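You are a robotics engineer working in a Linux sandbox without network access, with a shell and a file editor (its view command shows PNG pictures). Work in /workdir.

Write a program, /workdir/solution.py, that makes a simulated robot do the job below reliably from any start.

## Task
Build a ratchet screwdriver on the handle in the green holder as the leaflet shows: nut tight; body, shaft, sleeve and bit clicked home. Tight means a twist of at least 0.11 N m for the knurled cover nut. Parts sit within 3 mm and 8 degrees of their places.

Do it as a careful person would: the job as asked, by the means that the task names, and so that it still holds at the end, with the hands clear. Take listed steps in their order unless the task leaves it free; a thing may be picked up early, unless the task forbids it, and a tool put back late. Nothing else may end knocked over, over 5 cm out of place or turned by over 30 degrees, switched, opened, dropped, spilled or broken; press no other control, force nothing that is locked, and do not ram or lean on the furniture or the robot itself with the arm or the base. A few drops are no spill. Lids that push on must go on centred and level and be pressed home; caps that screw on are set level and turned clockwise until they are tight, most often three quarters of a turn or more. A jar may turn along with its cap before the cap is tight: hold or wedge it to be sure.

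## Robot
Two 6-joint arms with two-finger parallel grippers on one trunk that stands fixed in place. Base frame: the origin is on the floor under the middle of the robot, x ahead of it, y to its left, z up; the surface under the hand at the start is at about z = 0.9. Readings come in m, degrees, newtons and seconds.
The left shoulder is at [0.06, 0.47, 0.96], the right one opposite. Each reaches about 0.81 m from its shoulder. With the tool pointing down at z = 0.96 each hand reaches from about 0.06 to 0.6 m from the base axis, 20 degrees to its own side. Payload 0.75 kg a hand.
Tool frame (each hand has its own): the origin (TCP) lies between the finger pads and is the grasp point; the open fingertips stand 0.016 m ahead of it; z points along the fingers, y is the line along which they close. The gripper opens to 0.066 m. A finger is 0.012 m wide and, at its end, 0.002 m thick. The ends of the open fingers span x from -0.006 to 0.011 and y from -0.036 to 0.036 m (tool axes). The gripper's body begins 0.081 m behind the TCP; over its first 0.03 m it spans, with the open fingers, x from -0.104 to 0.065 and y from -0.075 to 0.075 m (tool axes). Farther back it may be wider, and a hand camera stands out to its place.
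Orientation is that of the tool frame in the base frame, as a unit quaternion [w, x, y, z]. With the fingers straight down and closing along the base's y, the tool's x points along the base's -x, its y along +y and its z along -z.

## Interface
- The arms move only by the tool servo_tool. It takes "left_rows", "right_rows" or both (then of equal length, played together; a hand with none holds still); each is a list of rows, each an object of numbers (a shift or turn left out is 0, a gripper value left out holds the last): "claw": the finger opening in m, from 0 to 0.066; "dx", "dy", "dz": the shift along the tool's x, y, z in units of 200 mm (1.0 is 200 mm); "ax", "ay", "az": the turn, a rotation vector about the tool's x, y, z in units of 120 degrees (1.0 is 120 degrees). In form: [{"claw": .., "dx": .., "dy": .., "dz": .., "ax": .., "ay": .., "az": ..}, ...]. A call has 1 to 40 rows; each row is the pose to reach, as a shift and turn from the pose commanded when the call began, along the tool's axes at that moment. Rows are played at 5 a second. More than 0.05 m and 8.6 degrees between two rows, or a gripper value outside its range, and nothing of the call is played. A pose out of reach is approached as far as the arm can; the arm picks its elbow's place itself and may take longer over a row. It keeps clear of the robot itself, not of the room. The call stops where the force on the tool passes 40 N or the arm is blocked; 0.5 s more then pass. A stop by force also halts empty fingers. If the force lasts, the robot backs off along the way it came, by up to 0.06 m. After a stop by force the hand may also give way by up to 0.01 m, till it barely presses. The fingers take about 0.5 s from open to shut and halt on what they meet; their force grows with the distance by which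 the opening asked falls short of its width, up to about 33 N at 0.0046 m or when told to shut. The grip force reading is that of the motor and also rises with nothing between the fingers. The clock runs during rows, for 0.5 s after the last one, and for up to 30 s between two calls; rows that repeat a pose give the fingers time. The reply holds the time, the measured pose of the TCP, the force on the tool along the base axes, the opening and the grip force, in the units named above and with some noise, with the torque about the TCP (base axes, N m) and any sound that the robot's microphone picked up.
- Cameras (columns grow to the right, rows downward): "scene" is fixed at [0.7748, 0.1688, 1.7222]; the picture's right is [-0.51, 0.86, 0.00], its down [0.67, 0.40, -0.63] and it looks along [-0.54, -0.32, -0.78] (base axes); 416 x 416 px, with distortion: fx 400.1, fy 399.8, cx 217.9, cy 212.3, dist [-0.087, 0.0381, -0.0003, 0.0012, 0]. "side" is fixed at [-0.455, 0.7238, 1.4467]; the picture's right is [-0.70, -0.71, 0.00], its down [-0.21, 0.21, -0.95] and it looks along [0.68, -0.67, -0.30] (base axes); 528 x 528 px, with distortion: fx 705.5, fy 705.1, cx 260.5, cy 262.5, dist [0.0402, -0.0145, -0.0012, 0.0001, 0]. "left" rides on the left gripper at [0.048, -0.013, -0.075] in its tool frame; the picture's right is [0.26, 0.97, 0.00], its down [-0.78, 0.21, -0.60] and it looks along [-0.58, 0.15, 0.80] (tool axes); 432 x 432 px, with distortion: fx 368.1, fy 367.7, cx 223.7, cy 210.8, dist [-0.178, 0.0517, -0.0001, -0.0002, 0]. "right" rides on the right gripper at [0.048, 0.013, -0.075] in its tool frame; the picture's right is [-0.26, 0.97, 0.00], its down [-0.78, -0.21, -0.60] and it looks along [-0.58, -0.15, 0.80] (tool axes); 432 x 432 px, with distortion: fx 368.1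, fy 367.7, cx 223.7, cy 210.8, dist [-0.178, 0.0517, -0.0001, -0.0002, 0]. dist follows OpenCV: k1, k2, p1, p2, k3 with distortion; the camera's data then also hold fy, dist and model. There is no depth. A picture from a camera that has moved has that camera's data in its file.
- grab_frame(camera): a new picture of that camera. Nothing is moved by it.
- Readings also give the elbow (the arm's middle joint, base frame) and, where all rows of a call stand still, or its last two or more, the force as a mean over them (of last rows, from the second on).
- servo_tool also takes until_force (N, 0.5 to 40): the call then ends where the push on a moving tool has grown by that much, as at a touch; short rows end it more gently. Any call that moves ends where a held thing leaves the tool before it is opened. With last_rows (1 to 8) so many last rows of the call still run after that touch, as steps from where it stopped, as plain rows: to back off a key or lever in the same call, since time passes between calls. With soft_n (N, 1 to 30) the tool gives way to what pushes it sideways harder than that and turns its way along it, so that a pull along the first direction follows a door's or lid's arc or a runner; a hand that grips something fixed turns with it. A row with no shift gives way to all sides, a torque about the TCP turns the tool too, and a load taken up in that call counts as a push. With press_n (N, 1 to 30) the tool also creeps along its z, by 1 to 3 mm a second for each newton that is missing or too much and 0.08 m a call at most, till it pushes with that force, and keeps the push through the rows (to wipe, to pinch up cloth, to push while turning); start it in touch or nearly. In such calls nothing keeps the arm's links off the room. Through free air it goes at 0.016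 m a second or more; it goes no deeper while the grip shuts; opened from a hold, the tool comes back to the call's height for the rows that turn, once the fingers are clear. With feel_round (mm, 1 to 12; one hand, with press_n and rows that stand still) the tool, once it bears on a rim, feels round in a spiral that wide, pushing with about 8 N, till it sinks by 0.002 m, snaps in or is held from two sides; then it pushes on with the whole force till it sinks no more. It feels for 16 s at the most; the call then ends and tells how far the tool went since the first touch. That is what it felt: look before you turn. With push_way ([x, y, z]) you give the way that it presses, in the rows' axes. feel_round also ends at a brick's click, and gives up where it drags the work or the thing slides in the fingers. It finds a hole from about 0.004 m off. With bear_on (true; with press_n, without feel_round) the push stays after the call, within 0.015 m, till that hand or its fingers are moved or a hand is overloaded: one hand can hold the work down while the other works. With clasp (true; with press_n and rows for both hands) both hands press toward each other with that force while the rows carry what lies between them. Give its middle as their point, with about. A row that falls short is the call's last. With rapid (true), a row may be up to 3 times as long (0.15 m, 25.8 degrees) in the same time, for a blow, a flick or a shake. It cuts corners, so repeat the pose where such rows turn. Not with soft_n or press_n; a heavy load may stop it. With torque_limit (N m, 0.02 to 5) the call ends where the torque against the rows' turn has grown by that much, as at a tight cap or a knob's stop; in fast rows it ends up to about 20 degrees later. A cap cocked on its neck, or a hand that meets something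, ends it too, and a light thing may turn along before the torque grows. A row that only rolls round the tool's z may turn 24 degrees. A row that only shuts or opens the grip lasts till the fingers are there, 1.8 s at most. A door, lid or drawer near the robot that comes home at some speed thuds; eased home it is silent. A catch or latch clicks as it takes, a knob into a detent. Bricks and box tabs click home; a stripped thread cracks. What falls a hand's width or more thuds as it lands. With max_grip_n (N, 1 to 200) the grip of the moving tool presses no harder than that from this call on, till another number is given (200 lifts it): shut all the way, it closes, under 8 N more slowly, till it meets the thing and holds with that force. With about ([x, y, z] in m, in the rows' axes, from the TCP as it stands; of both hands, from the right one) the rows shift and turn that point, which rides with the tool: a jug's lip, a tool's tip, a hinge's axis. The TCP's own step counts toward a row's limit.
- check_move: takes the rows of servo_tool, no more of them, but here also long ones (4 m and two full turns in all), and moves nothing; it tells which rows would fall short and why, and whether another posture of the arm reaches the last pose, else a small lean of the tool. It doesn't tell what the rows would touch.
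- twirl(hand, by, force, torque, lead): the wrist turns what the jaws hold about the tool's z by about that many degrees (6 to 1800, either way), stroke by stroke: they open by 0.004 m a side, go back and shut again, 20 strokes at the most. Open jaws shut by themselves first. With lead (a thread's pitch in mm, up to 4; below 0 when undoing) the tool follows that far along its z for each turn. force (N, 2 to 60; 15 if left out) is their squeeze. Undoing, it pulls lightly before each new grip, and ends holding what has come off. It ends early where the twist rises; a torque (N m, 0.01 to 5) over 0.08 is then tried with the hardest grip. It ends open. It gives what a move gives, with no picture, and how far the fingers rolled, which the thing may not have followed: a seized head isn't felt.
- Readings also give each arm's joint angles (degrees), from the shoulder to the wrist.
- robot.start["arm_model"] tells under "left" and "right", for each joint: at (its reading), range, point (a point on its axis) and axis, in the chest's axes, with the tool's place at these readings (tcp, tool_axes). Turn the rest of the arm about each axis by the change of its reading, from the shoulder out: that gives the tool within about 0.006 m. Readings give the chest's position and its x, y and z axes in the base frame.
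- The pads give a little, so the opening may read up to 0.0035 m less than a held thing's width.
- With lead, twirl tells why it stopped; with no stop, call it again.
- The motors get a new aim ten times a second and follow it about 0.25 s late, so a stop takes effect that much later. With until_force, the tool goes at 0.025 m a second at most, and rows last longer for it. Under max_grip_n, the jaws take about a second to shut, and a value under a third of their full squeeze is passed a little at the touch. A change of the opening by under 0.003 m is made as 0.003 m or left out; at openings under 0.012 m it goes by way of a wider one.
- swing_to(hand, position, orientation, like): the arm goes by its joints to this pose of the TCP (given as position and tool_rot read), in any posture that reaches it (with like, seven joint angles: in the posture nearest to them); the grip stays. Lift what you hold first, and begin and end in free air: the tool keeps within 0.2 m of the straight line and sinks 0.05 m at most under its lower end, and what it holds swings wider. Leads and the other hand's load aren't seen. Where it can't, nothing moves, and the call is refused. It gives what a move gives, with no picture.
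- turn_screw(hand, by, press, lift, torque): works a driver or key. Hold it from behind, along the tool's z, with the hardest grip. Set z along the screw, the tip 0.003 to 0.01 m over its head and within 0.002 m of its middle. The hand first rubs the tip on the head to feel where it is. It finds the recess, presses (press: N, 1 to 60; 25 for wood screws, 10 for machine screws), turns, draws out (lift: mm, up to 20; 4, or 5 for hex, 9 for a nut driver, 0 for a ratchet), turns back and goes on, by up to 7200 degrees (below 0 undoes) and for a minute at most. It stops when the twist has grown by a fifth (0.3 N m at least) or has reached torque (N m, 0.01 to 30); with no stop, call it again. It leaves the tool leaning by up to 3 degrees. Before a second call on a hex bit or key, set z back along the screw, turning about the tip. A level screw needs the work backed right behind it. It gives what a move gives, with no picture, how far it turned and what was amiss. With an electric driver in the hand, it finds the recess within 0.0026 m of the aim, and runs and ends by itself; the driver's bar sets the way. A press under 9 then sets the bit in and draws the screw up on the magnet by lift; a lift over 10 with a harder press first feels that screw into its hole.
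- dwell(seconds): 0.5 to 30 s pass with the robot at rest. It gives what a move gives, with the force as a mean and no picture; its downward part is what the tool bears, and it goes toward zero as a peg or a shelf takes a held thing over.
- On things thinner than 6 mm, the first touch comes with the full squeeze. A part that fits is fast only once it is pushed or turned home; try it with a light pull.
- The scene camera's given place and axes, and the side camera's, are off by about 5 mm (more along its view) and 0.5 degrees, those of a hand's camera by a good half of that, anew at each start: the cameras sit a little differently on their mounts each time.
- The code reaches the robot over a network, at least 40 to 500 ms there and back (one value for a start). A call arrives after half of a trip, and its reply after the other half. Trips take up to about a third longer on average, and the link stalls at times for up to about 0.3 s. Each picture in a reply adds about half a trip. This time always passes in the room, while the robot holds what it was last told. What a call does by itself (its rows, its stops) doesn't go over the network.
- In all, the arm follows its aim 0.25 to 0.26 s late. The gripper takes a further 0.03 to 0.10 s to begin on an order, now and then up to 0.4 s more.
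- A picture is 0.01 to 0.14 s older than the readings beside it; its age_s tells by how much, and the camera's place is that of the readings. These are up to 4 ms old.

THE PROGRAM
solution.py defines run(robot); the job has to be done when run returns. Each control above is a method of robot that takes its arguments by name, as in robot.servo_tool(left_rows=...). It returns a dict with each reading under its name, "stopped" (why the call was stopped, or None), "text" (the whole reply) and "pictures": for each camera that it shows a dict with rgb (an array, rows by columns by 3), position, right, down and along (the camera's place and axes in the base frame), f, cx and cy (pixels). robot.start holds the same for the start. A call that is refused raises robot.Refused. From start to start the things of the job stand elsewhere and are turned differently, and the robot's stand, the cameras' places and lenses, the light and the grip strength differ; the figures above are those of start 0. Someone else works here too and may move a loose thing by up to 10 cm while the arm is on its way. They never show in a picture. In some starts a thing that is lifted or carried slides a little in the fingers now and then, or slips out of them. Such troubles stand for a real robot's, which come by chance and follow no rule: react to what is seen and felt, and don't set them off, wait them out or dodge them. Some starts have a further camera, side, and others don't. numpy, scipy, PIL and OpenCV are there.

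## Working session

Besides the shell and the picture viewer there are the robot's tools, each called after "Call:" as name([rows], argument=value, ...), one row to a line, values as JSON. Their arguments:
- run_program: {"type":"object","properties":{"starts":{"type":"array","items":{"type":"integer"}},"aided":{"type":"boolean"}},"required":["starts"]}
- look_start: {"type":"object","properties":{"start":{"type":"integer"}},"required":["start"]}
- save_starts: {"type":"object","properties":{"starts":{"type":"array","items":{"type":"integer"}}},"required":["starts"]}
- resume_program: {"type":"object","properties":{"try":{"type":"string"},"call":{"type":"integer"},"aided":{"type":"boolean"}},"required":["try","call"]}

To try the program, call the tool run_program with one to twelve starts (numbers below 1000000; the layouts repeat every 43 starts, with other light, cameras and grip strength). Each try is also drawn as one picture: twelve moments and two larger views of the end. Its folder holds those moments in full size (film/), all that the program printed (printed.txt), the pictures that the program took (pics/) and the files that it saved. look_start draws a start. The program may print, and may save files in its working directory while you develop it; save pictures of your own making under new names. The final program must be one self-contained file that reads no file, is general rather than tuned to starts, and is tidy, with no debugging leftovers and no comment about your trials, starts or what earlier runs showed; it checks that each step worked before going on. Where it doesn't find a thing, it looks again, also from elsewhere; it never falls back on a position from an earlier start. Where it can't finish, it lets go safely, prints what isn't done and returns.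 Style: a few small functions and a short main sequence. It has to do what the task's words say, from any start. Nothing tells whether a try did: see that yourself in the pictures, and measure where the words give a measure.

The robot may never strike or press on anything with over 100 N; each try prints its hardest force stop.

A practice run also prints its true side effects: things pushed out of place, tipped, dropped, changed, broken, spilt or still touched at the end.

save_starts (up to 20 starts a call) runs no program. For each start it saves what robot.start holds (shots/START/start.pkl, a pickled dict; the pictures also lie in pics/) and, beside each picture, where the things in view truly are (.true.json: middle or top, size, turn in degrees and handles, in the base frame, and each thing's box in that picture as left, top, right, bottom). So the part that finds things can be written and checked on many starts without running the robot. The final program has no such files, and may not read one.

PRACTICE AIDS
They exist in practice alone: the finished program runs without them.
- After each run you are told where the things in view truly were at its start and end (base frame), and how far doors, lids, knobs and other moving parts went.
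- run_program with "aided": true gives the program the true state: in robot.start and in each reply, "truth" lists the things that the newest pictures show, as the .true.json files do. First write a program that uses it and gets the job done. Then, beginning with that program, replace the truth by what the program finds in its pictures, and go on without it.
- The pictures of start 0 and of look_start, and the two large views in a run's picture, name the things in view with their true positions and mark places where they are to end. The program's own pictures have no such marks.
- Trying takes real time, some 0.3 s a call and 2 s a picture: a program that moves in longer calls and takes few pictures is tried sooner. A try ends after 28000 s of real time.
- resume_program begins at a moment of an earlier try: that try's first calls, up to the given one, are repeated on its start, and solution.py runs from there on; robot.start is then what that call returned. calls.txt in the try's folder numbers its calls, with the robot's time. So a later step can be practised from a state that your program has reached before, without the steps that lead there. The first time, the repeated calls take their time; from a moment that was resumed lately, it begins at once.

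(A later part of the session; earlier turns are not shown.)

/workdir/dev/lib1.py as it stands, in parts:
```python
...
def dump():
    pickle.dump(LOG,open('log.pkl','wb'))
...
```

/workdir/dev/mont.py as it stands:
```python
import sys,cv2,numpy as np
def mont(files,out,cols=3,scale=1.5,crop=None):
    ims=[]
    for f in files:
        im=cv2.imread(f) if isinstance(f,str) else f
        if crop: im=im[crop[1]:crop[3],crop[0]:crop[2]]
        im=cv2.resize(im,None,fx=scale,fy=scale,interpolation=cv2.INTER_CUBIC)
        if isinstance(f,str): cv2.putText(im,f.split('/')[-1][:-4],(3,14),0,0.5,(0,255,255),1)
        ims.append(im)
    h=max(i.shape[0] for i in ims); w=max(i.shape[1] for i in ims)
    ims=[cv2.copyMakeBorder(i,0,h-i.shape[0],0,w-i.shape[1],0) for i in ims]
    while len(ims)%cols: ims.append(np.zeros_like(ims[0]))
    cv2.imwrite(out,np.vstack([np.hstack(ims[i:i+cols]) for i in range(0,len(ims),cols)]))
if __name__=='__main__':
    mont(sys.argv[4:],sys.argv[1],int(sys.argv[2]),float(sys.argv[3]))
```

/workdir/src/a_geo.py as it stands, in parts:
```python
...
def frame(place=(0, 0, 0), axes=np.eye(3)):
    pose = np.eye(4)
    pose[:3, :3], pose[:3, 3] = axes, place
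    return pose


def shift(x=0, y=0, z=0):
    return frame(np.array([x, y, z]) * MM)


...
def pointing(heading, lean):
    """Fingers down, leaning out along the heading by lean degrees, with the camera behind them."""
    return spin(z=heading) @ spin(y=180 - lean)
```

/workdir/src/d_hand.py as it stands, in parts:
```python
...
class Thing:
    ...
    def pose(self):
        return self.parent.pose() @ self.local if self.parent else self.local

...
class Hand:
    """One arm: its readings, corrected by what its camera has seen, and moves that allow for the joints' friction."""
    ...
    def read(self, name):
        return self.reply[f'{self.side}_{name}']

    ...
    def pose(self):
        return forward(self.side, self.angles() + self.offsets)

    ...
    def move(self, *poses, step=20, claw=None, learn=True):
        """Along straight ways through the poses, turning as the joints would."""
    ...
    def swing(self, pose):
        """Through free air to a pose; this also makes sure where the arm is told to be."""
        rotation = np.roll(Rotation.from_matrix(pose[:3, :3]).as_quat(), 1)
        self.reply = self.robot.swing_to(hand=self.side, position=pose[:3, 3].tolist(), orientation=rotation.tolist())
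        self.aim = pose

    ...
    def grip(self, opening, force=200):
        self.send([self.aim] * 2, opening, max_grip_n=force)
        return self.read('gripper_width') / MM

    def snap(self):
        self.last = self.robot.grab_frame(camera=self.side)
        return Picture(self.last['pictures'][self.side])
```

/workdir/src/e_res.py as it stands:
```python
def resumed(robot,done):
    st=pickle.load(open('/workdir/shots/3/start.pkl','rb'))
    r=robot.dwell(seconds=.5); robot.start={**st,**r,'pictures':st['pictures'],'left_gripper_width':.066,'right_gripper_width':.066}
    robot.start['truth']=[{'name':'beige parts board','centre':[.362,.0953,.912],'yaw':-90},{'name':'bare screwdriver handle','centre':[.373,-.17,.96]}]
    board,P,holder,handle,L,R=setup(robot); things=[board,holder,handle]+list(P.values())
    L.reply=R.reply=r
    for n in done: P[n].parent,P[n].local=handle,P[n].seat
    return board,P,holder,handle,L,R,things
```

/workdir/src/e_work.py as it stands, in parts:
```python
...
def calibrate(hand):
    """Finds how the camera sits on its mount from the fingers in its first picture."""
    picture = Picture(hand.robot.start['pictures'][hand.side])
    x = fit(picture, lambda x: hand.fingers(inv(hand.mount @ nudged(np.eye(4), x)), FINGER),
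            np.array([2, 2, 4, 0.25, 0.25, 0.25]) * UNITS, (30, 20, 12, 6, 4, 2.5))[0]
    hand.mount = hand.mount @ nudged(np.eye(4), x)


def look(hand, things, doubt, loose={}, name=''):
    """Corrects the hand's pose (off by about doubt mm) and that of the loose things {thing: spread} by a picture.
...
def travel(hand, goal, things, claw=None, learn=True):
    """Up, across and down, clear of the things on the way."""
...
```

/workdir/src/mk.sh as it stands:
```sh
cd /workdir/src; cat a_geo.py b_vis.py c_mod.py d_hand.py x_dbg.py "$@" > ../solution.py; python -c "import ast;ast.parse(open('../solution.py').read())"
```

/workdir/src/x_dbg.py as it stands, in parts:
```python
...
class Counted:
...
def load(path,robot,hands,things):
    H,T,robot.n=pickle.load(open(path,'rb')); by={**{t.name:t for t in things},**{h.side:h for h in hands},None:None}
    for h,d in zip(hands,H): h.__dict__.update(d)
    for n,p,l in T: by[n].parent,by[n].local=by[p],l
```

```bash
cd /workdir; head -70 runs/026_start3/log.txt | cut -c1-250
```

```text
   look 1 gear_top [-0.2 -0.3 0.3 0.1 -0.2 0.1] all 0.55 gear:0.46/43 [0.1 -0.0 0.1 0.0 0.0 0.1] H [0.0 0.0 0.0 0.0 0.0 -4.0] TRUE [0.372, -0.17] y-93 t0 z[1.022, 1.053]
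-3.944690776355106
shaft direct 36 [59. 33. 63.  1. 44. -2.] [ 39. -11.  99.  13.  54. -21.]
   look 2 shaft_hover [-3.4 1.2 1.7 0.4 0.7 0.0] all 0.78 shaft:0.62/70 [-0.0 -0.1 -0.0 0.1 -0.0 0.0] H [0.0 0.0 -0.0 -0.3 -0.2 -4.0] TRUE [0.392, 0.085] y-90 t0 z[0.913, 0.987]
   look 3 shaft_at [-0.8 0.1 -0.1 0.0 0.0 0.0] all 0.74 shaft:0.67/122 [0.2 0.0 -0.0 -0.1 0.1 -0.0] H [0.0 0.0 -0.0 -0.3 -0.2 -4.0] TRUE [0.392, 0.085] y-90 t0 z[0.913, 0.987]
  grip 9.5
   look 4 shaft_over [0.2 -0.4 -0.6 -0.6 -0.1 -0.3] all 0.79 shaft:0.66/81 [0.2 0.0 -0.1 -0.0 -0.7 0.0] H [0.0 0.0 -0.0 -0.3 -0.2 -4.0] TRUE [0.372, -0.172] y-94 t1 z[1.075, 1.149]
   look 5 shaft_near [0.3 0.1 0.2 0.0 -0.0 -0.1] all 0.78 shaft:0.65/81 [-0.0 0.0 -0.1 -0.0 0.1 0.1] H [0.0 0.0 -0.0 -0.3 -0.2 -4.0] TRUE [0.374, -0.17] y-94 t1 z[1.058, 1.132]
  entered [0.3 0.9 -2.3 0.0 0.5 -0.1] [0.5, 2.0, -0.3] [-0.04, 0.01, 0.0] 0.0095 
  down [-0.2 1.1 3.1 0.2 0.1 0.0] [0.5, 0.2, -0.5] [-0.04, 0.01, 0.01] 0.0095 
   look 6 shaft_left [0.0 -0.6 -0.1 0.1 0.1 0.1] all 0.84 shaft:0.74/68 [-0.1 0.1 2.5 0.2 0.2 -0.0] H [0.0 0.0 -0.0 -0.1 -0.4 -4.0] TRUE [0.373, -0.169] y-94 t0 z[1.043, 1.117]
   look 7 shaft_push [1.3 -0.3 -1.3 0.2 -0.2 -0.1] all 0.67 shaft:0.64/91 [-0.2 -0.0 -1.1 -0.5 0.5 0.0] H [-0.0 0.1 -0.0 -0.4 -0.6 -4.0] TRUE [0.373, -0.169] y-94 t0 z[1.043, 1.117]
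      press 12 [-0.04  0.14  0.11  0.13 -0.27 -0.1 ] [-0.3, -0.7, 20.9] [-0.18, 0.15, -0.05] 0.0  heard: snap
   look 8 shaft_pushed [-0.1 -0.3 -0.2 0.0 0.2 -0.1] all 0.70 shaft:0.57/82 [-0.2 0.3 0.6 0.3 0.2 -0.0] H [-0.0 0.0 0.0 -0.0 -0.5 -4.0] TRUE [0.373, -0.17] y-94 t0 z[1.041, 1.115]
SAVED shaft call 516
magnet direct 20 [64. 35. 64. -2. 57.  5.] [ 41.  -2.  82.   6.  75. -15.]
   look 9 magnet_hover [-1.7 1.2 2.3 -0.0 -0.0 0.2] all 0.79 magnet:0.84/24 [-0.0 -0.1 -0.0 0.0 0.0 0.0] H [-0.0 0.0 0.0 -0.0 -0.5 -4.0] TRUE [0.332, 0.07] y-90 t0 z[0.921, 0.935]
   look 10 magnet_at [-0.2 0.2 -0.1 0.0 0.0 -0.1] all 0.69 magnet:0.79/32 [0.0 0.1 -0.0 0.1 0.1 0.0] H [-0.0 0.0 0.0 -0.0 -0.5 -4.0] TRUE [0.332, 0.07] y-90 t0 z[0.921, 0.935]
  grip 4.8
   look 11 magnet_over [1.6 -0.3 -1.8 -0.1 0.1 -0.1] all 0.78 magnet:0.83/5 [-0.3 -0.0 -0.2 0.0 -0.4 -0.1] H [-0.0 0.0 0.0 -0.0 -0.5 -4.0] TRUE [0.371, -0.172] y-94 t1 z[1.133, 1.147]
   look 12 magnet_near [-0.0 -0.2 -0.1 -0.0 0.0 0.1] all 0.74 magnet:0.90/5 [-0.0 -0.0 -0.0 -0.0 -0.0 0.0] H [-0.0 0.0 0.0 -0.1 -0.5 -4.0] TRUE [0.373, -0.171] y-94 t1 z[1.122, 1.136]
  entered [1.1 0.7 -2.6 -0.7 0.8 0.1] [-1.1, -1.9, -3.3] [0.14, -0.12, 0.0] 0.0048 
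  down [1.1 0.7 5.6 0.7 -0.7 0.1] [1.7, 0.8, 6.0] [0.05, -0.1, 0.04] 0.0048 
   look 13 magnet_left [0.2 -0.1 -0.2 -0.0 -0.0 -0.2] all 0.72 magnet:0.47/17 [-0.3 0.2 -1.3 -0.0 -0.2 0.0] H [-0.0 0.1 0.0 -0.0 -0.5 -4.0] TRUE [0.373, -0.17] y-89 t0 z[1.106, 1.12]
SAVED magnet call 542
sleeve direct 12 [61. 33. 62. -0. 70.  1.] [ 43.   6.  68.   3.  91. -13.]
   look 14 sleeve_hover [-1.0 0.6 2.4 0.2 0.0 0.2] all 0.73 sleeve:0.61/115 [0.0 -0.0 -0.0 -0.2 0.1 -0.1] H [-0.0 0.1 0.0 -0.1 -0.5 -4.0] TRUE [0.332, 0.025] y-90 t0 z[0.925, 0.955]
   look 15 sleeve_at [-0.5 -0.1 -0.1 -0.1 0.1 0.0] all 0.74 sleeve:0.65/139 [0.2 0.1 -0.1 0.3 -0.2 -0.1] H [-0.0 0.1 0.0 -0.1 -0.5 -4.0] TRUE [0.332, 0.025] y-90 t0 z[0.925, 0.955]
  grip 14.1
   look 16 sleeve_over [1.0 -0.4 -1.3 -0.2 -0.2 -0.3] all 0.72 sleeve:0.77/97 [-0.2 -0.1 -0.4 0.4 -0.1 -1.3] H [-0.0 0.1 0.0 -0.1 -0.5 -4.0] TRUE [0.373, -0.172] y-94 t1 z[1.134, 1.164]
   look 17 sleeve_near [-0.1 0.1 -0.4 0.1 0.0 0.0] all 0.71 sleeve:0.76/97 [0.0 0.0 -0.0 -0.0 -0.1 0.0] H [0.0 0.1 0.0 -0.1 -0.6 -4.0] TRUE [0.371, -0.171] y-95 t0 z[1.124, 1.154]
      settle 17 [-0.0 0.4 -1.5 0.6 -0.5 -0.1]
  entered [1.3 1.9 -1.8 -0.7 0.7 0.1] [2.2, 3.6, 2.7] [-0.07, 0.12, 0.02] 0.0141 
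  down [0.1 0.7 3.2 0.5 -0.2 0.0] [-1.7, -1.9, -0.3] [0.15, -0.09, 0.01] 0.0141 
   look 18 sleeve_left [-0.1 -0.1 0.1 -0.0 0.0 -0.1] all 0.62 sleeve:0.42/120 [0.2 0.1 1.3 0.9 -0.4 -0.0] H [0.0 0.1 0.0 -0.0 -0.7 -4.0] TRUE [0.373, -0.17] y-95 t0 z[1.105, 1.135]
   look 19 sleeve_push [0.1 0.4 -0.2 0.0 -0.1 0.1] all 0.78 sleeve:0.80/113 [0.0 0.1 2.0 -0.5 0.4 -0.0] H [0.0 0.1 0.0 -0.2 -0.7 -4.0] TRUE [0.373, -0.17] y-95 t0 z[1.105, 1.135]
      press 12 [-0.14  0.17 -0.02  0.28 -0.1  -0.07] [-2.4, -2.7, 13.2] [0.13, -0.1, -0.02] 0.0 
      press 18 [-0.09  0.22 -0.02  0.23  0.1  -0.13] [-2.2, -2.6, 21.5] [-0.01, 0.0, 0.02] 0.0  heard: snap
   look 20 sleeve_pushed [0.1 -0.2 -0.2 -0.1 0.0 0.1] all 0.82 sleeve:0.76/115 [0.2 -0.1 1.9 0.0 0.1 -0.1] H [0.0 -0.0 0.0 -0.3 -0.6 -4.0] TRUE [0.373, -0.17] y-94 t0 z[1.103, 1.133]
SAVED sleeve call 600
```

```bash
cd /workdir; cat dev/vis.py | sed -n '/def search/,/^def /p' | head -70; cat > dev/tab.py <<'E'
import json,glob,numpy as np
from collections import Counter
C=Counter()
for s in range(40):
    T={}
    for f in glob.glob(f'shots/{s}/pics/*.true.json'):
        d=json.load(open(f)); 
        for t in (d if isinstance(d,list) else d.get('things',d.get('truth'))): T[t['name']]=t
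    C.update(T.keys())
    g=lambda w:next((t for n,t in T.items() if w in n),None)
    b,l,h,bo=g('head bit'),g('leaflet'),g('bare'),g('parts board')
    o=f'{s:2d} '
    if b:
        c=np.array(b['centre']); o+=f"bit {c[:2]} y{b['yaw']:5.0f} t{b['tilt']} dR {np.hypot(c[0]-.06,c[1]+.47):.2f} dL {np.hypot(c[0]-.06,c[1]-.47):.2f} "
    if h: o+=f"H {h['centre'][:2]} "
    if l: o+=f"L {l['centre']} {l['size']} y{l['yaw']:.0f} t{l['tilt']} "
    if bo: o+=f"B {bo['centre'][:2]} y{bo['yaw']:.0f}"
    print(o)
print(C)
E
python dev/tab.py
```

```text
def search(pic,things,span=48,rolls=(0,),count=3):
    """Camera turns (rotation vectors) that best slide the things' outline onto the picture's edges."""
    k,P,uv,n,_=outline(pic,things,5)
    img=cv2.GaussianBlur(pic.img,(0,0),1.0)
    gx,gy=cv2.Sobel(img,-1,1,0)/8,cv2.Sobel(img,-1,0,1)/8
    maps=[]
    for a in np.arange(8)*np.pi/8:
        g=np.sqrt(((gx*np.cos(a)+gy*np.sin(a))**2).sum(2)); h=np.sqrt(((gx*np.sin(a)-gy*np.cos(a))**2).sum(2))
        g=np.maximum(g-h,0); g=cv2.dilate(g/(g+0.04),np.ones((3,3))); g=cv2.GaussianBlur(g,(0,0),1.5)
        maps.append(np.pad(g-cv2.blur(g,(25,25))*0.7,span+30))
    maps=np.array(maps); way=np.round(np.arctan2(n[:,1],n[:,0])/(np.pi/8)).astype(int)%8
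    T=np.array([t[1] for t in things])[k]; Q=np.einsum('nij,nj->ni',T[:,:3,:3],P)+T[:,:3,3]
    g=np.arange(-span,span+1,3)/pic.d['f']; found=[]
    for roll in rolls:
        turns=np.array([(a,b,np.radians(roll)) for a in g for b in g]); 
        q=np.einsum('tij,nj->tni',Rot.from_rotvec(turns).as_matrix(),Q).reshape(-1,3)
        p=np.clip(np.round(pic.pixels(q)).astype(int)+span+30,0,maps.shape[1]-1).reshape(len(turns),-1,2)
        sc=maps[way[None],p[...,1],p[...,0]].mean(1).reshape(len(g),-1)
        top=(sc==cv2.dilate(sc,np.ones((5,5)))).ravel()
        found+=list(zip(sc.ravel()[top],turns[top]))
    found.sort(key=lambda f:-f[0])
    return found[:count]

def draw(pic,things,scale=3,info=None,gam=0.75):
 0 bit [ 0.426 -0.101] y   69 t90 dR 0.52 dL 0.68 B [0.395, 0.092] y-90
 1 bit [ 0.395 -0.152] y   97 t90 dR 0.46 dL 0.71 H [0.423, -0.22] L [0.64, -0.25, 1.033] [0.42, 0.193, 0.265] y-90 t0 B [0.426, 0.05] y-74
 2 bit [ 0.484 -0.278] y  162 t90 dR 0.47 dL 0.86 H [0.423, -0.32] B [0.43, -0.035] y-83
 3 bit [ 0.356 -0.079] y  -97 t90 dR 0.49 dL 0.62 H [0.373, -0.17] L [0.571, -0.199, 1.033] [0.42, 0.193, 0.265] y-86 t0 B [0.362, 0.095] y-90
 4 bit [ 0.322 -0.124] y   84 t90 dR 0.43 dL 0.65 H [0.373, -0.22] B [0.381, 0.07] y-81
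 5 bit [ 0.478 -0.034] y   95 t90 dR 0.60 dL 0.65 B [0.387, 0.152] y-92
 6 bit [ 0.514 -0.12 ] y    6 t90 dR 0.57 dL 0.74 H [0.423, -0.22] L [0.637, -0.268, 1.033] [0.42, 0.193, 0.265] y-90 t0 B [0.422, 0.068] y-94
 7 bit [ 0.322 -0.066] y    0 t90 dR 0.48 dL 0.60 H [0.423, -0.22] L [0.636, -0.298, 1.033] [0.42, 0.193, 0.265] y-90 t0 B [0.453, 0.074] y-94
 8 bit [ 0.409 -0.1  ] y   61 t90 dR 0.51 dL 0.67 B [0.446, 0.12] y-87
 9 bit [ 0.371 -0.192] y   93 t90 dR 0.42 dL 0.73 H [0.423, -0.22] L [0.634, -0.262, 1.033] [0.42, 0.193, 0.265] y-91 t0 B [0.428, 0.075] y-97
10 bit [0.479 0.138] y  179 t90 dR 0.74 dL 0.53 B [0.408, 0.173] y-90
11 bit [ 0.466 -0.156] y  138 t90 dR 0.51 dL 0.75 H [0.423, -0.22] L [0.622, -0.247, 1.033] [0.42, 0.193, 0.265] y-91 t0 B [0.42, 0.052] y-90
12 bit [ 0.346 -0.105] y -152 t90 dR 0.46 dL 0.64 H [0.423, -0.22] B [0.413, 0.075] y-102
13 bit [0.273 0.029] y   25 t90 dR 0.54 dL 0.49 B [0.378, 0.115] y-86
14 bit [ 0.513 -0.087] y -173 t90 dR 0.59 dL 0.72 H [0.423, -0.22] L [0.64, -0.25, 1.033] [0.42, 0.193, 0.265] y-90 t0 B [0.404, 0.024] y-97
15 bit [ 0.504 -0.166] y  -87 t90 dR 0.54 dL 0.78 H [0.423, -0.22] L [0.631, -0.277, 1.033] [0.42, 0.193, 0.265] y-89 t0 B [0.425, 0.042] y-80
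16 bit [ 0.367 -0.098] y  -14 t90 dR 0.48 dL 0.65 B [0.423, 0.115] y-91
17 bit [ 0.261 -0.003] y  -83 t90 dR 0.51 dL 0.51 B [0.376, 0.128] y-100
18 bit [ 0.356 -0.122] y   75 t90 dR 0.46 dL 0.66 H [0.423, -0.22] L [0.594, -0.33, 1.033] [0.42, 0.193, 0.265] y-95 t0 B [0.439, 0.066] y-91
19 bit [ 0.318 -0.09 ] y  108 t90 dR 0.46 dL 0.62 H [0.423, -0.22] L [0.573, -0.324, 1.033] [0.42, 0.193, 0.265] y-96 t0 B [0.413, 0.073] y-90
20 bit [ 0.341 -0.15 ] y  124 t90 dR 0.43 dL 0.68 H [0.423, -0.27] B [0.444, 0.012] y-87
21 bit [ 0.279 -0.034] y   37 t90 dR 0.49 dL 0.55 H [0.373, -0.17] L [0.59, -0.2, 1.033] [0.42, 0.193, 0.265] y-90 t0 B [0.391, 0.09] y-93
22 bit [ 0.35  -0.148] y -127 t90 dR 0.43 dL 0.68 H [0.423, -0.22] L [0.64, -0.25, 1.033] [0.42, 0.193, 0.265] y-90 t0 B [0.429, 0.053] y-81
23 bit [ 0.309 -0.054] y   67 t90 dR 0.48 dL 0.58 H [0.423, -0.22] L [0.61, -0.269, 1.033] [0.42, 0.193, 0.265] y-89 t0 B [0.424, 0.064] y-89
24 bit [0.478 0.152] y   17 t90 dR 0.75 dL 0.53 
25 bit [0.352 0.103] y   88 t90 dR 0.64 dL 0.47 B [0.493, 0.134] y-90
26 bit [ 0.302 -0.143] y    6 t90 dR 0.41 dL 0.66 B [0.36, 0.094] y-78
27 bit [ 0.459 -0.078] y   97 t90 dR 0.56 dL 0.68 H [0.373, -0.17] L [0.59, -0.2, 1.033] [0.42, 0.193, 0.265] y-90 t0 B [0.347, 0.091] y-97
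28 bit [ 0.313 -0.085] y  -20 t90 dR 0.46 dL 0.61 B [0.39, 0.092] y-97
29 bit [ 0.366 -0.014] y  -99 t90 dR 0.55 dL 0.57 
30 bit [ 0.314 -0.057] y  152 t90 dR 0.48 dL 0.59 H [0.423, -0.27] B [0.435, 0.001] y-100
31 bit [ 0.509 -0.104] y -157 t90 dR 0.58 dL 0.73 H [0.423, -0.22] L [0.64, -0.25, 1.033] [0.42, 0.193, 0.265] y-90 t0 B [0.387, 0.037] y-86
32 bit [ 0.451 -0.039] y  -41 t90 dR 0.58 dL 0.64 B [0.392, 0.124] y-94
33 bit [ 0.381 -0.011] y  -86 t90 dR 0.56 dL 0.58 
34 bit [ 0.404 -0.03 ] y  150 t90 dR 0.56 dL 0.61 B [0.396, 0.137] y-44
35 bit [ 0.437 -0.097] y -175 t90 dR 0.53 dL 0.68 B [0.386, 0.093] y-83
36 bit [ 0.288 -0.014] y -172 t90 dR 0.51 dL 0.54 B [0.394, 0.098] y-85
37 B [0.44, 0.151] y-96
38 bit [ 0.306 -0.075] y -128 t90 dR 0.47 dL 0.60 B [0.368, 0.068] y-86
39 bit [0.464 0.073] y  -50 t90 dR 0.68 dL 0.57 B [0.37, 0.166] y-90
Counter({'small bronze bush': 40, 'steel pawl': 40, 'ratchet gear': 40, 'fluted selector collar': 40, 'ratchet body': 40, 'knurled cover nut': 40, 'screwdriver shaft': 40, 'bit holder sleeve': 40, 'new cross-head bit': 39, 'rod magnet': 37, 'beige parts board': 37, 'deep nineteen millimetre socket': 20, 'short twelve millimetre socket': 20, 'bare screwdriver handle': 20, 'short twenty-two millimetre socket': 19, 'deep twenty-four millimetre socket': 18, 'screwdriver leaflet': 15, 'short nineteen millimetre socket': 6, 'short ten millimetre socket': 1, 'yellow rag': 1})
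```

```bash
cd /workdir; python dev/mont.py v/a.png 4 1.1 $(for s in 19 10 24 37 34 6 25 14; do ls shots/$s/pics/*scene.png; done); python dev/mont.py v/b.png 4 1.05 $(for s in 19 10 24 37; do ls shots/$s/pics/*left.png; done)  $(for s in 19 10 24 37; do ls shots/$s/pics/*right.png; done)
```

```text
(no output)
```

View /workdir/v/a.png

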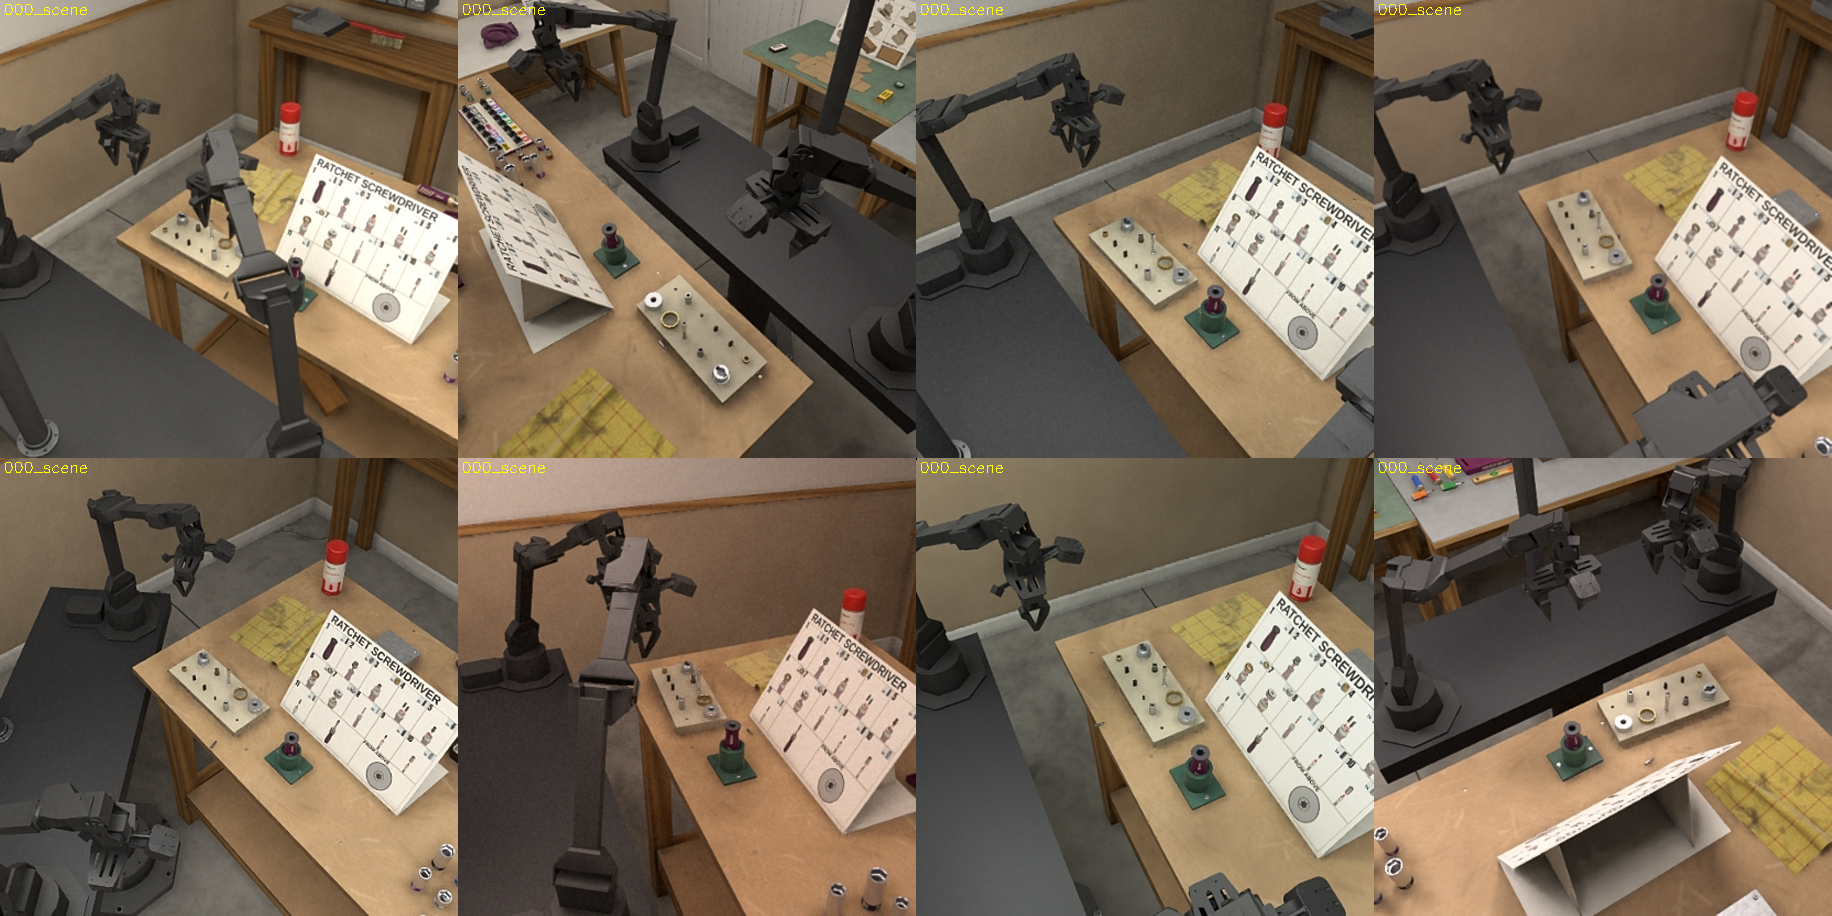

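View /workdir/v/b.png

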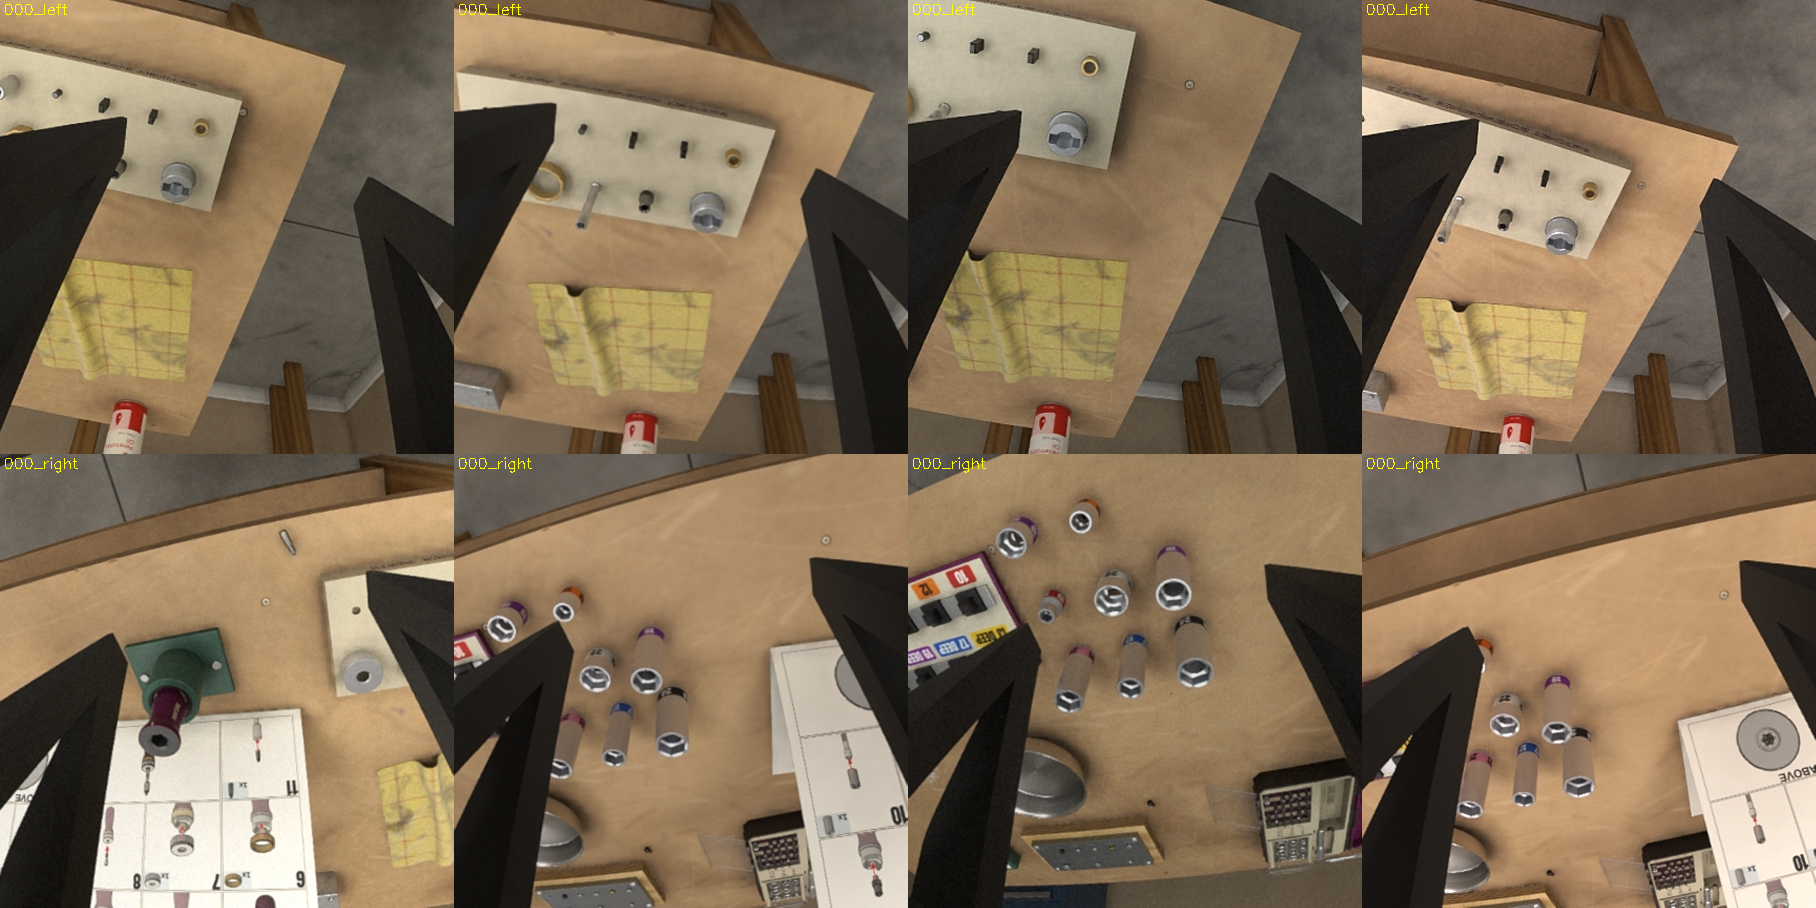

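```bash
cd /workdir/src; cat > e21.py <<'E'
def run(robot):
    robot=Counted(robot)
    board,P,holder,handle,L,R,things=resumed(robot,[])
    rep=R.reply
    load('/workdir/runs/026_start3/state_sleeve.pkl',robot,(L,R),things); robot.n=601
    L.reply=R.reply=rep
    R.move(shift(z=25)@R.pose(),claw=50)
    c=np.array([.356,-.079,.9])
    for k,(h,l,z,d) in enumerate(((80,0,.05,0),(80,-20,.03,.0),(30,0,.03,0),(130,0,.03,0))):
        travel(R,frame(c+[0,0,z])@pointing(h,l),things); look(R,things,3,{},'bit%d'%k)
    pickle.dump(SHOTS,open('shots.pkl','wb'))
E
sh mk.sh e_work.py e_set.py e_res.py e21.py; cat ../dev/crop.py
```

```text
import sys,cv2,numpy as np
sys.path.insert(0,'/workdir/dev')
from mont import mont
def crop(f,cx,cy,h,size=450,gam=0.7):
    im=cv2.imread(f) if isinstance(f,str) else f
    im=cv2.copyMakeBorder(im,200,200,200,200,0)[200+cy-h:200+cy+h,200+cx-h:200+cx+h]
    im=(255*(im/255.)**gam).astype(np.uint8)
    return cv2.resize(im,(size,size),interpolation=cv2.INTER_CUBIC)
```

Call:
resume_program(try="026_start3", call=600, aided=true)

```text
start 3: the program ran to its end; ended at 1088 s after 11 calls; force stops 1, the hardest at 50 N; side effects: none; picture: runs/027_start3/film.png
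truly, at the start (base frame, m): small bronze bush middle [0.332, 0.205, 0.931], turned -90.0 degrees; steel pawl middle [0.332, 0.16, 0.929], turned -90.0 degrees; steel pawl middle [0.332, 0.115, 0.929], turned -90.0 degrees; ratchet gear middle [0.392, 0.136, 0.932], turned -90.0 degrees; fluted selector collar middle [0.392, 0.038, 0.932], turned -90.0 degrees; rod magnet middle [0.332, 0.07, 0.928], turned -90.0 degrees; ratchet body middle [0.392, 0.196, 0.927], turned -90.0 degrees; knurled cover nut middle [0.392, -0.02, 0.934], turned -90.0 degrees; screwdriver shaft middle [0.392, 0.086, 0.95], turned -90.0 degrees; bit holder sleeve middle [0.332, 0.025, 0.94], turned -90.0 degrees; new cross-head bit middle [0.356, -0.079, 0.903], turned -97.0 degrees; bare screwdriver handle middle [0.373, -0.17, 0.962], turned -90.0 degrees; beige parts board middle [0.362, 0.095, 0.912], turned -90.0 degrees; screwdriver leaflet middle [0.571, -0.199, 1.033], turned -86.0 degrees
truly, at the end (base frame, m): ratchet gear middle [0.373, -0.17, 1.038], turned -93.0 degrees; fluted selector collar middle [0.373, -0.17, 1.026], turned -94.0 degrees; rod magnet middle [0.373, -0.169, 1.113], turned -85.0 degrees; ratchet body middle [0.373, -0.17, 1.017], turned -91.0 degrees; knurled cover nut middle [0.373, -0.17, 1.042], turned -121.0 degrees; screwdriver shaft middle [0.373, -0.17, 1.078], turned -93.0 degrees; bit holder sleeve middle [0.373, -0.17, 1.118], turned -94.0 degrees; new cross-head bit middle [0.356, -0.079, 0.903], turned -97.0 degrees; bare screwdriver handle middle [0.373, -0.17, 0.962], turned -91.0 degrees; beige parts board middle [0.362, 0.095, 0.912], turned -90.0 degrees; screwdriver leaflet middle [0.571, -0.199, 1.033], turned -86.0 degrees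; yellow rag middle [0.68, 0.16, 0.903], its own corners [[0.535, 0.265, 0.902], [0.57, 0.028, 0.904], [0.823, 0.057, 0.901], [0.791, 0.301, 0.903]], 95% lying open
```

```bash
cd /workdir; head runs/027_start3/log.txt | cut -c1-200; python dev/mont.py v/a.png 2 1 runs/027_start3/00*.jpg
```

```text
   look 1 bit0 [0.7 0.5 1.7 -0.0 0.5 0.4] all 0.80 H [0.0 -0.0 0.0 -0.2 -0.7 -4.0] TRUE 
   look 2 bit1 [-0.2 0.3 0.7 -0.4 -0.2 0.2] all 0.63 H [0.0 -0.0 0.0 -0.2 -0.7 -4.0] TRUE [0.356, -0.079] y-97 t90 z[0.9, 0.906]
   look 3 bit2 [-0.1 0.0 -0.6 -0.0 -0.1 -0.3] all 0.65 H [0.0 -0.0 0.0 -0.2 -0.7 -4.0] TRUE [0.356, -0.079] y-97 t90 z[0.9, 0.906]
   look 4 bit3 [0.3 0.1 0.2 -0.0 0.8 0.3] all 0.90 H [0.0 -0.0 0.0 -0.2 -0.7 -4.0] TRUE 
```

View /workdir/v/a.png

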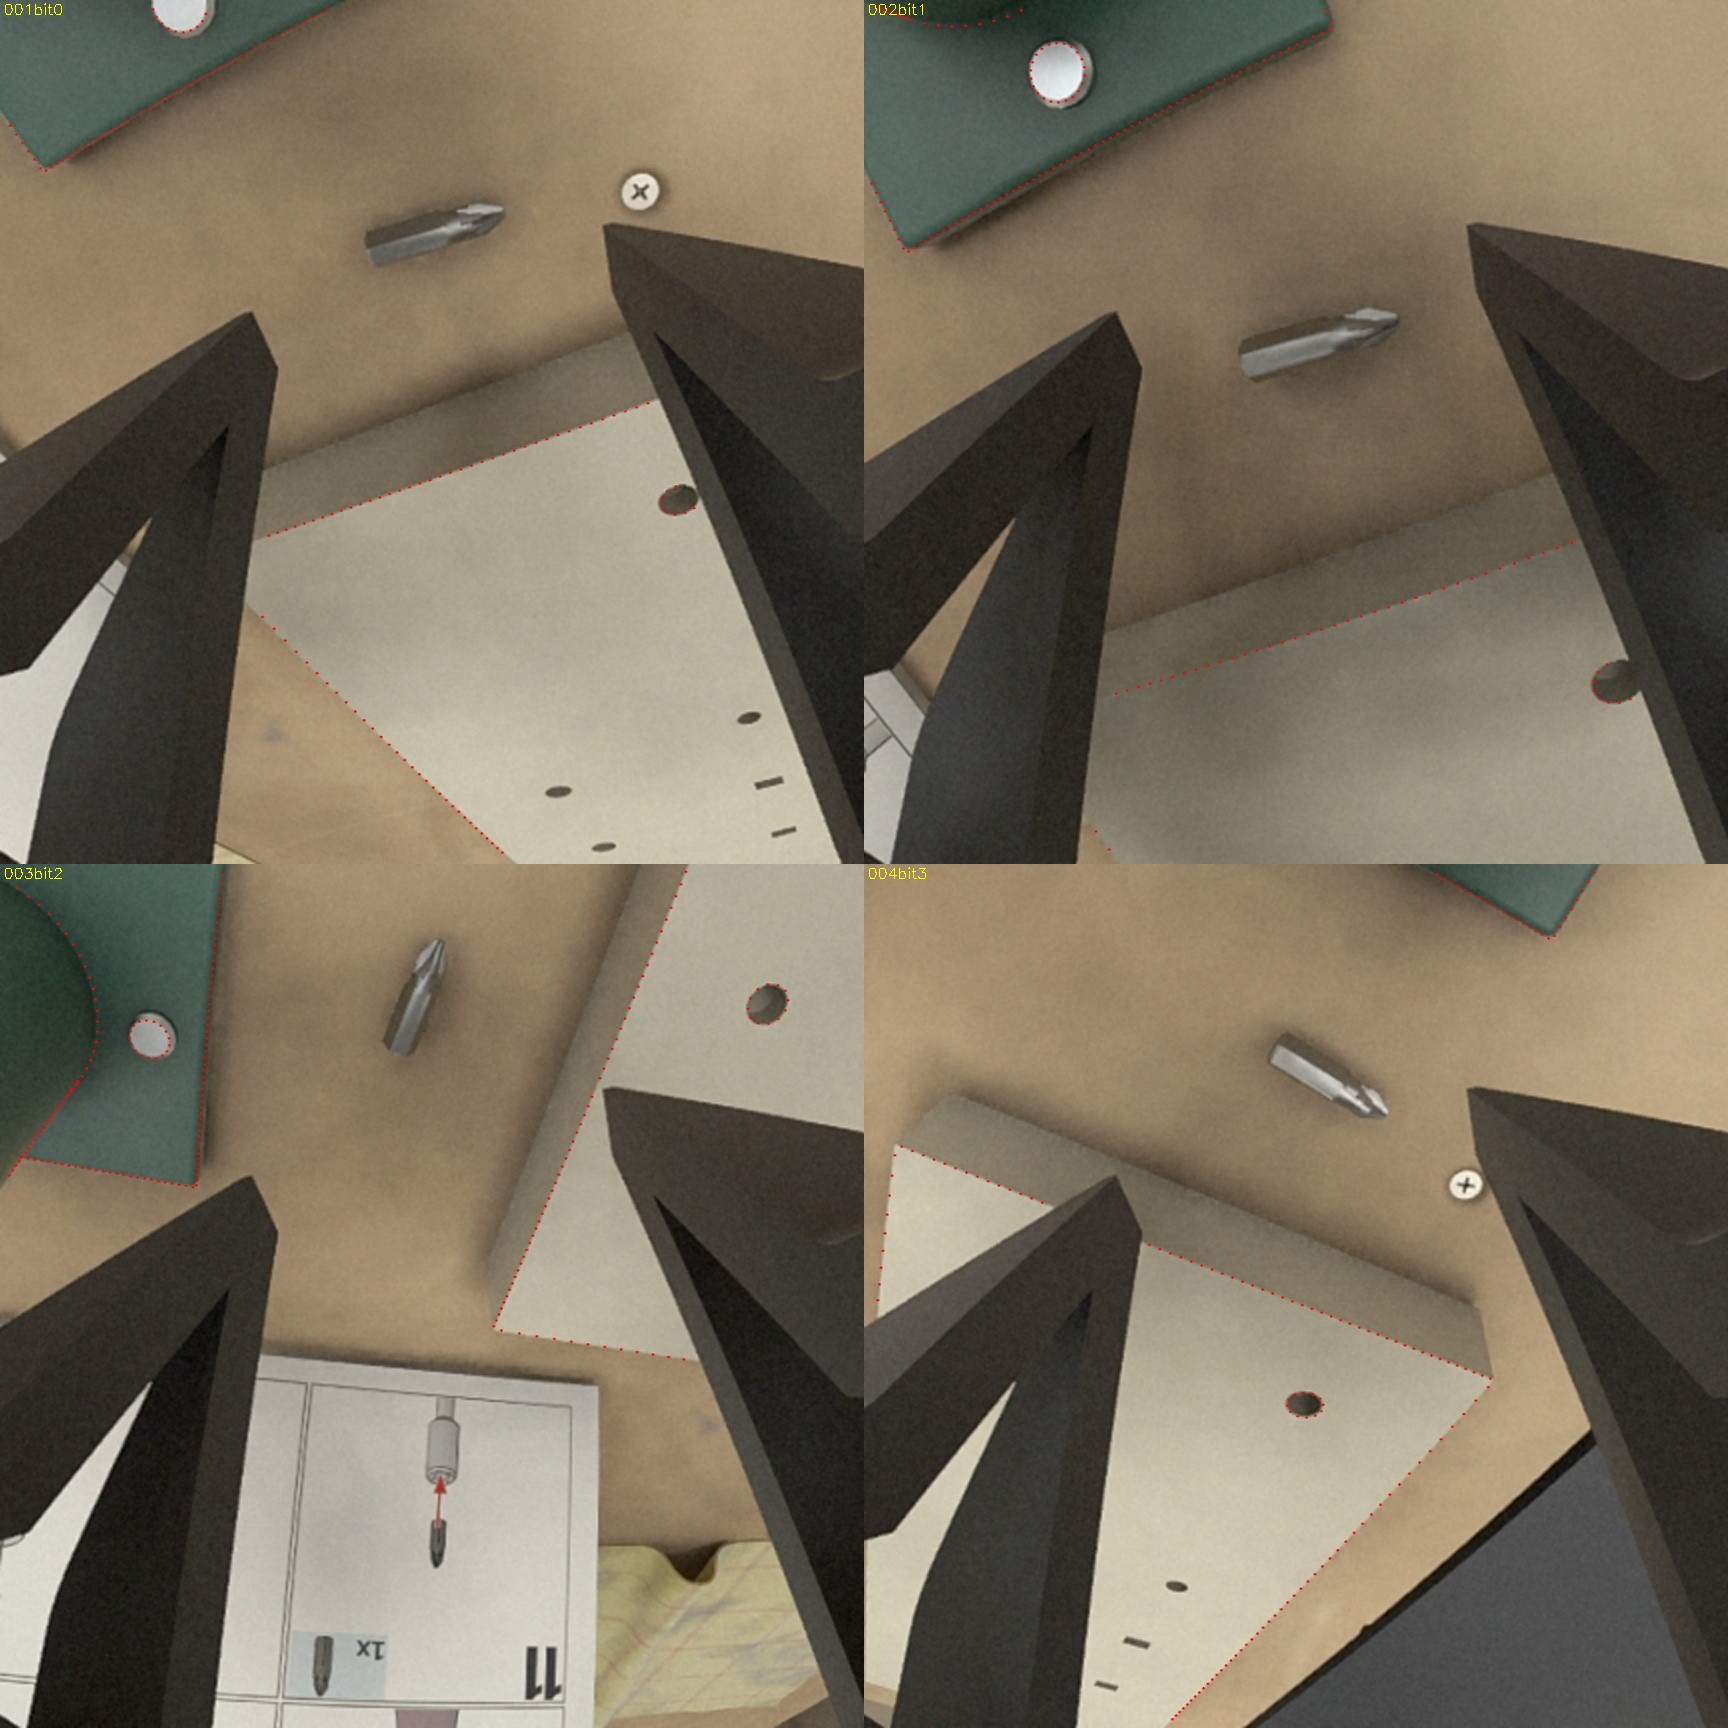

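```bash
cd /workdir; tail -12 runs/027_start3/calls.txt; cat runs/027_start3/printed.txt | cut -c1-300 | head; ls runs/027_start3/film runs/027_start3/pics
```

```text
600 1054.3 s grab_frame
601 1055.4 s dwell
602 1057.2 s servo_tool
603 1061.8 s servo_tool
604 1061.9 s grab_frame
605 1068.4 s servo_tool
606 1068.5 s grab_frame
607 1076.3 s servo_tool
608 1076.4 s grab_frame
609 1085.3 s servo_tool
610 1087.5 s servo_tool
611 1087.6 s grab_frame
runs/027_start3/film:
00_844s.png
01_844s.png
02_889s.png
03_889s.png
04_936s.png
05_936s.png
06_986s.png
07_986s.png
08_1038s.png
09_1038s.png
10_1088s.png
11_1088s.png

runs/027_start3/pics:
665_right.json
665_right.png
669_right.json
669_right.png
671_right.json
671_right.png
673_right.json
673_right.png
676_right.json
676_right.png
```

View /workdir/runs/027_start3/film.png

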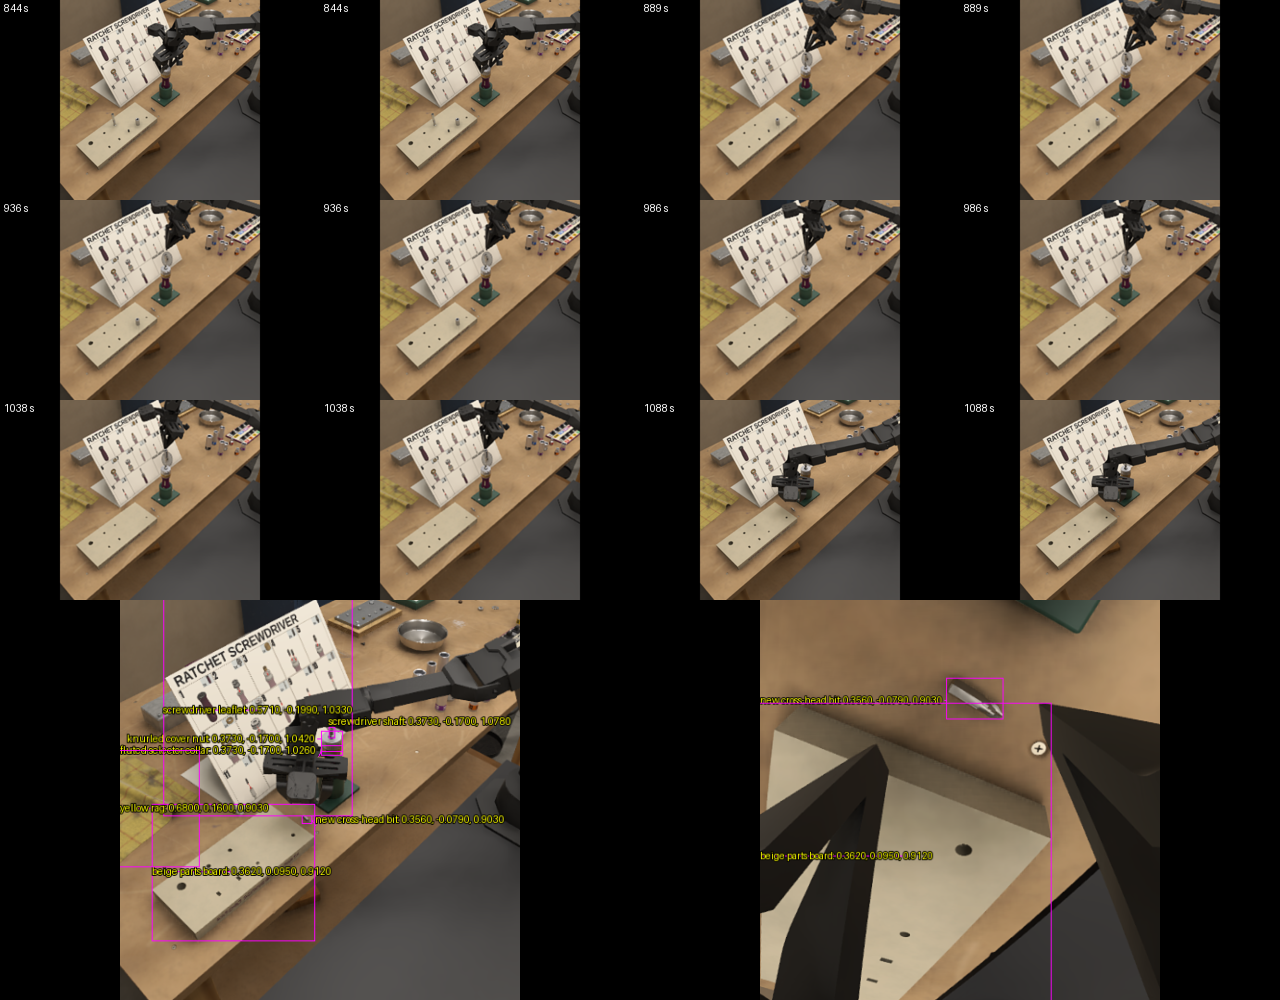

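```bash
cd /workdir/src; cat > e22.py <<'E'
def run(robot):
    L,R=Hand(robot,'left'),Hand(robot,'right'); calibrate(L); calibrate(R)
    L.swing(frame([.27,.17,1.27])@pointing(-90,68)); out=[]
    for k,(p,h,l) in enumerate((((.27,-.15,1.13),0,0),((.27,-.15,1.13),90,0),((.27,-.15,1.13),-90,0),((.27,-.08,1.24),90,90),((.36,-.15,1.2),0,75))):
        R.swing(frame(p)@pointing(h,l)); R.grip(30)
        pic=L.snap(); out.append((L.last['pictures']['left'],L.pose()@L.mount,R.pose(),R.read('gripper_width'),R.read('elbow')))
    pickle.dump(out,open('g.pkl','wb'))
E
sh mk.sh e_work.py e22.py
```

```text
(no output)
```

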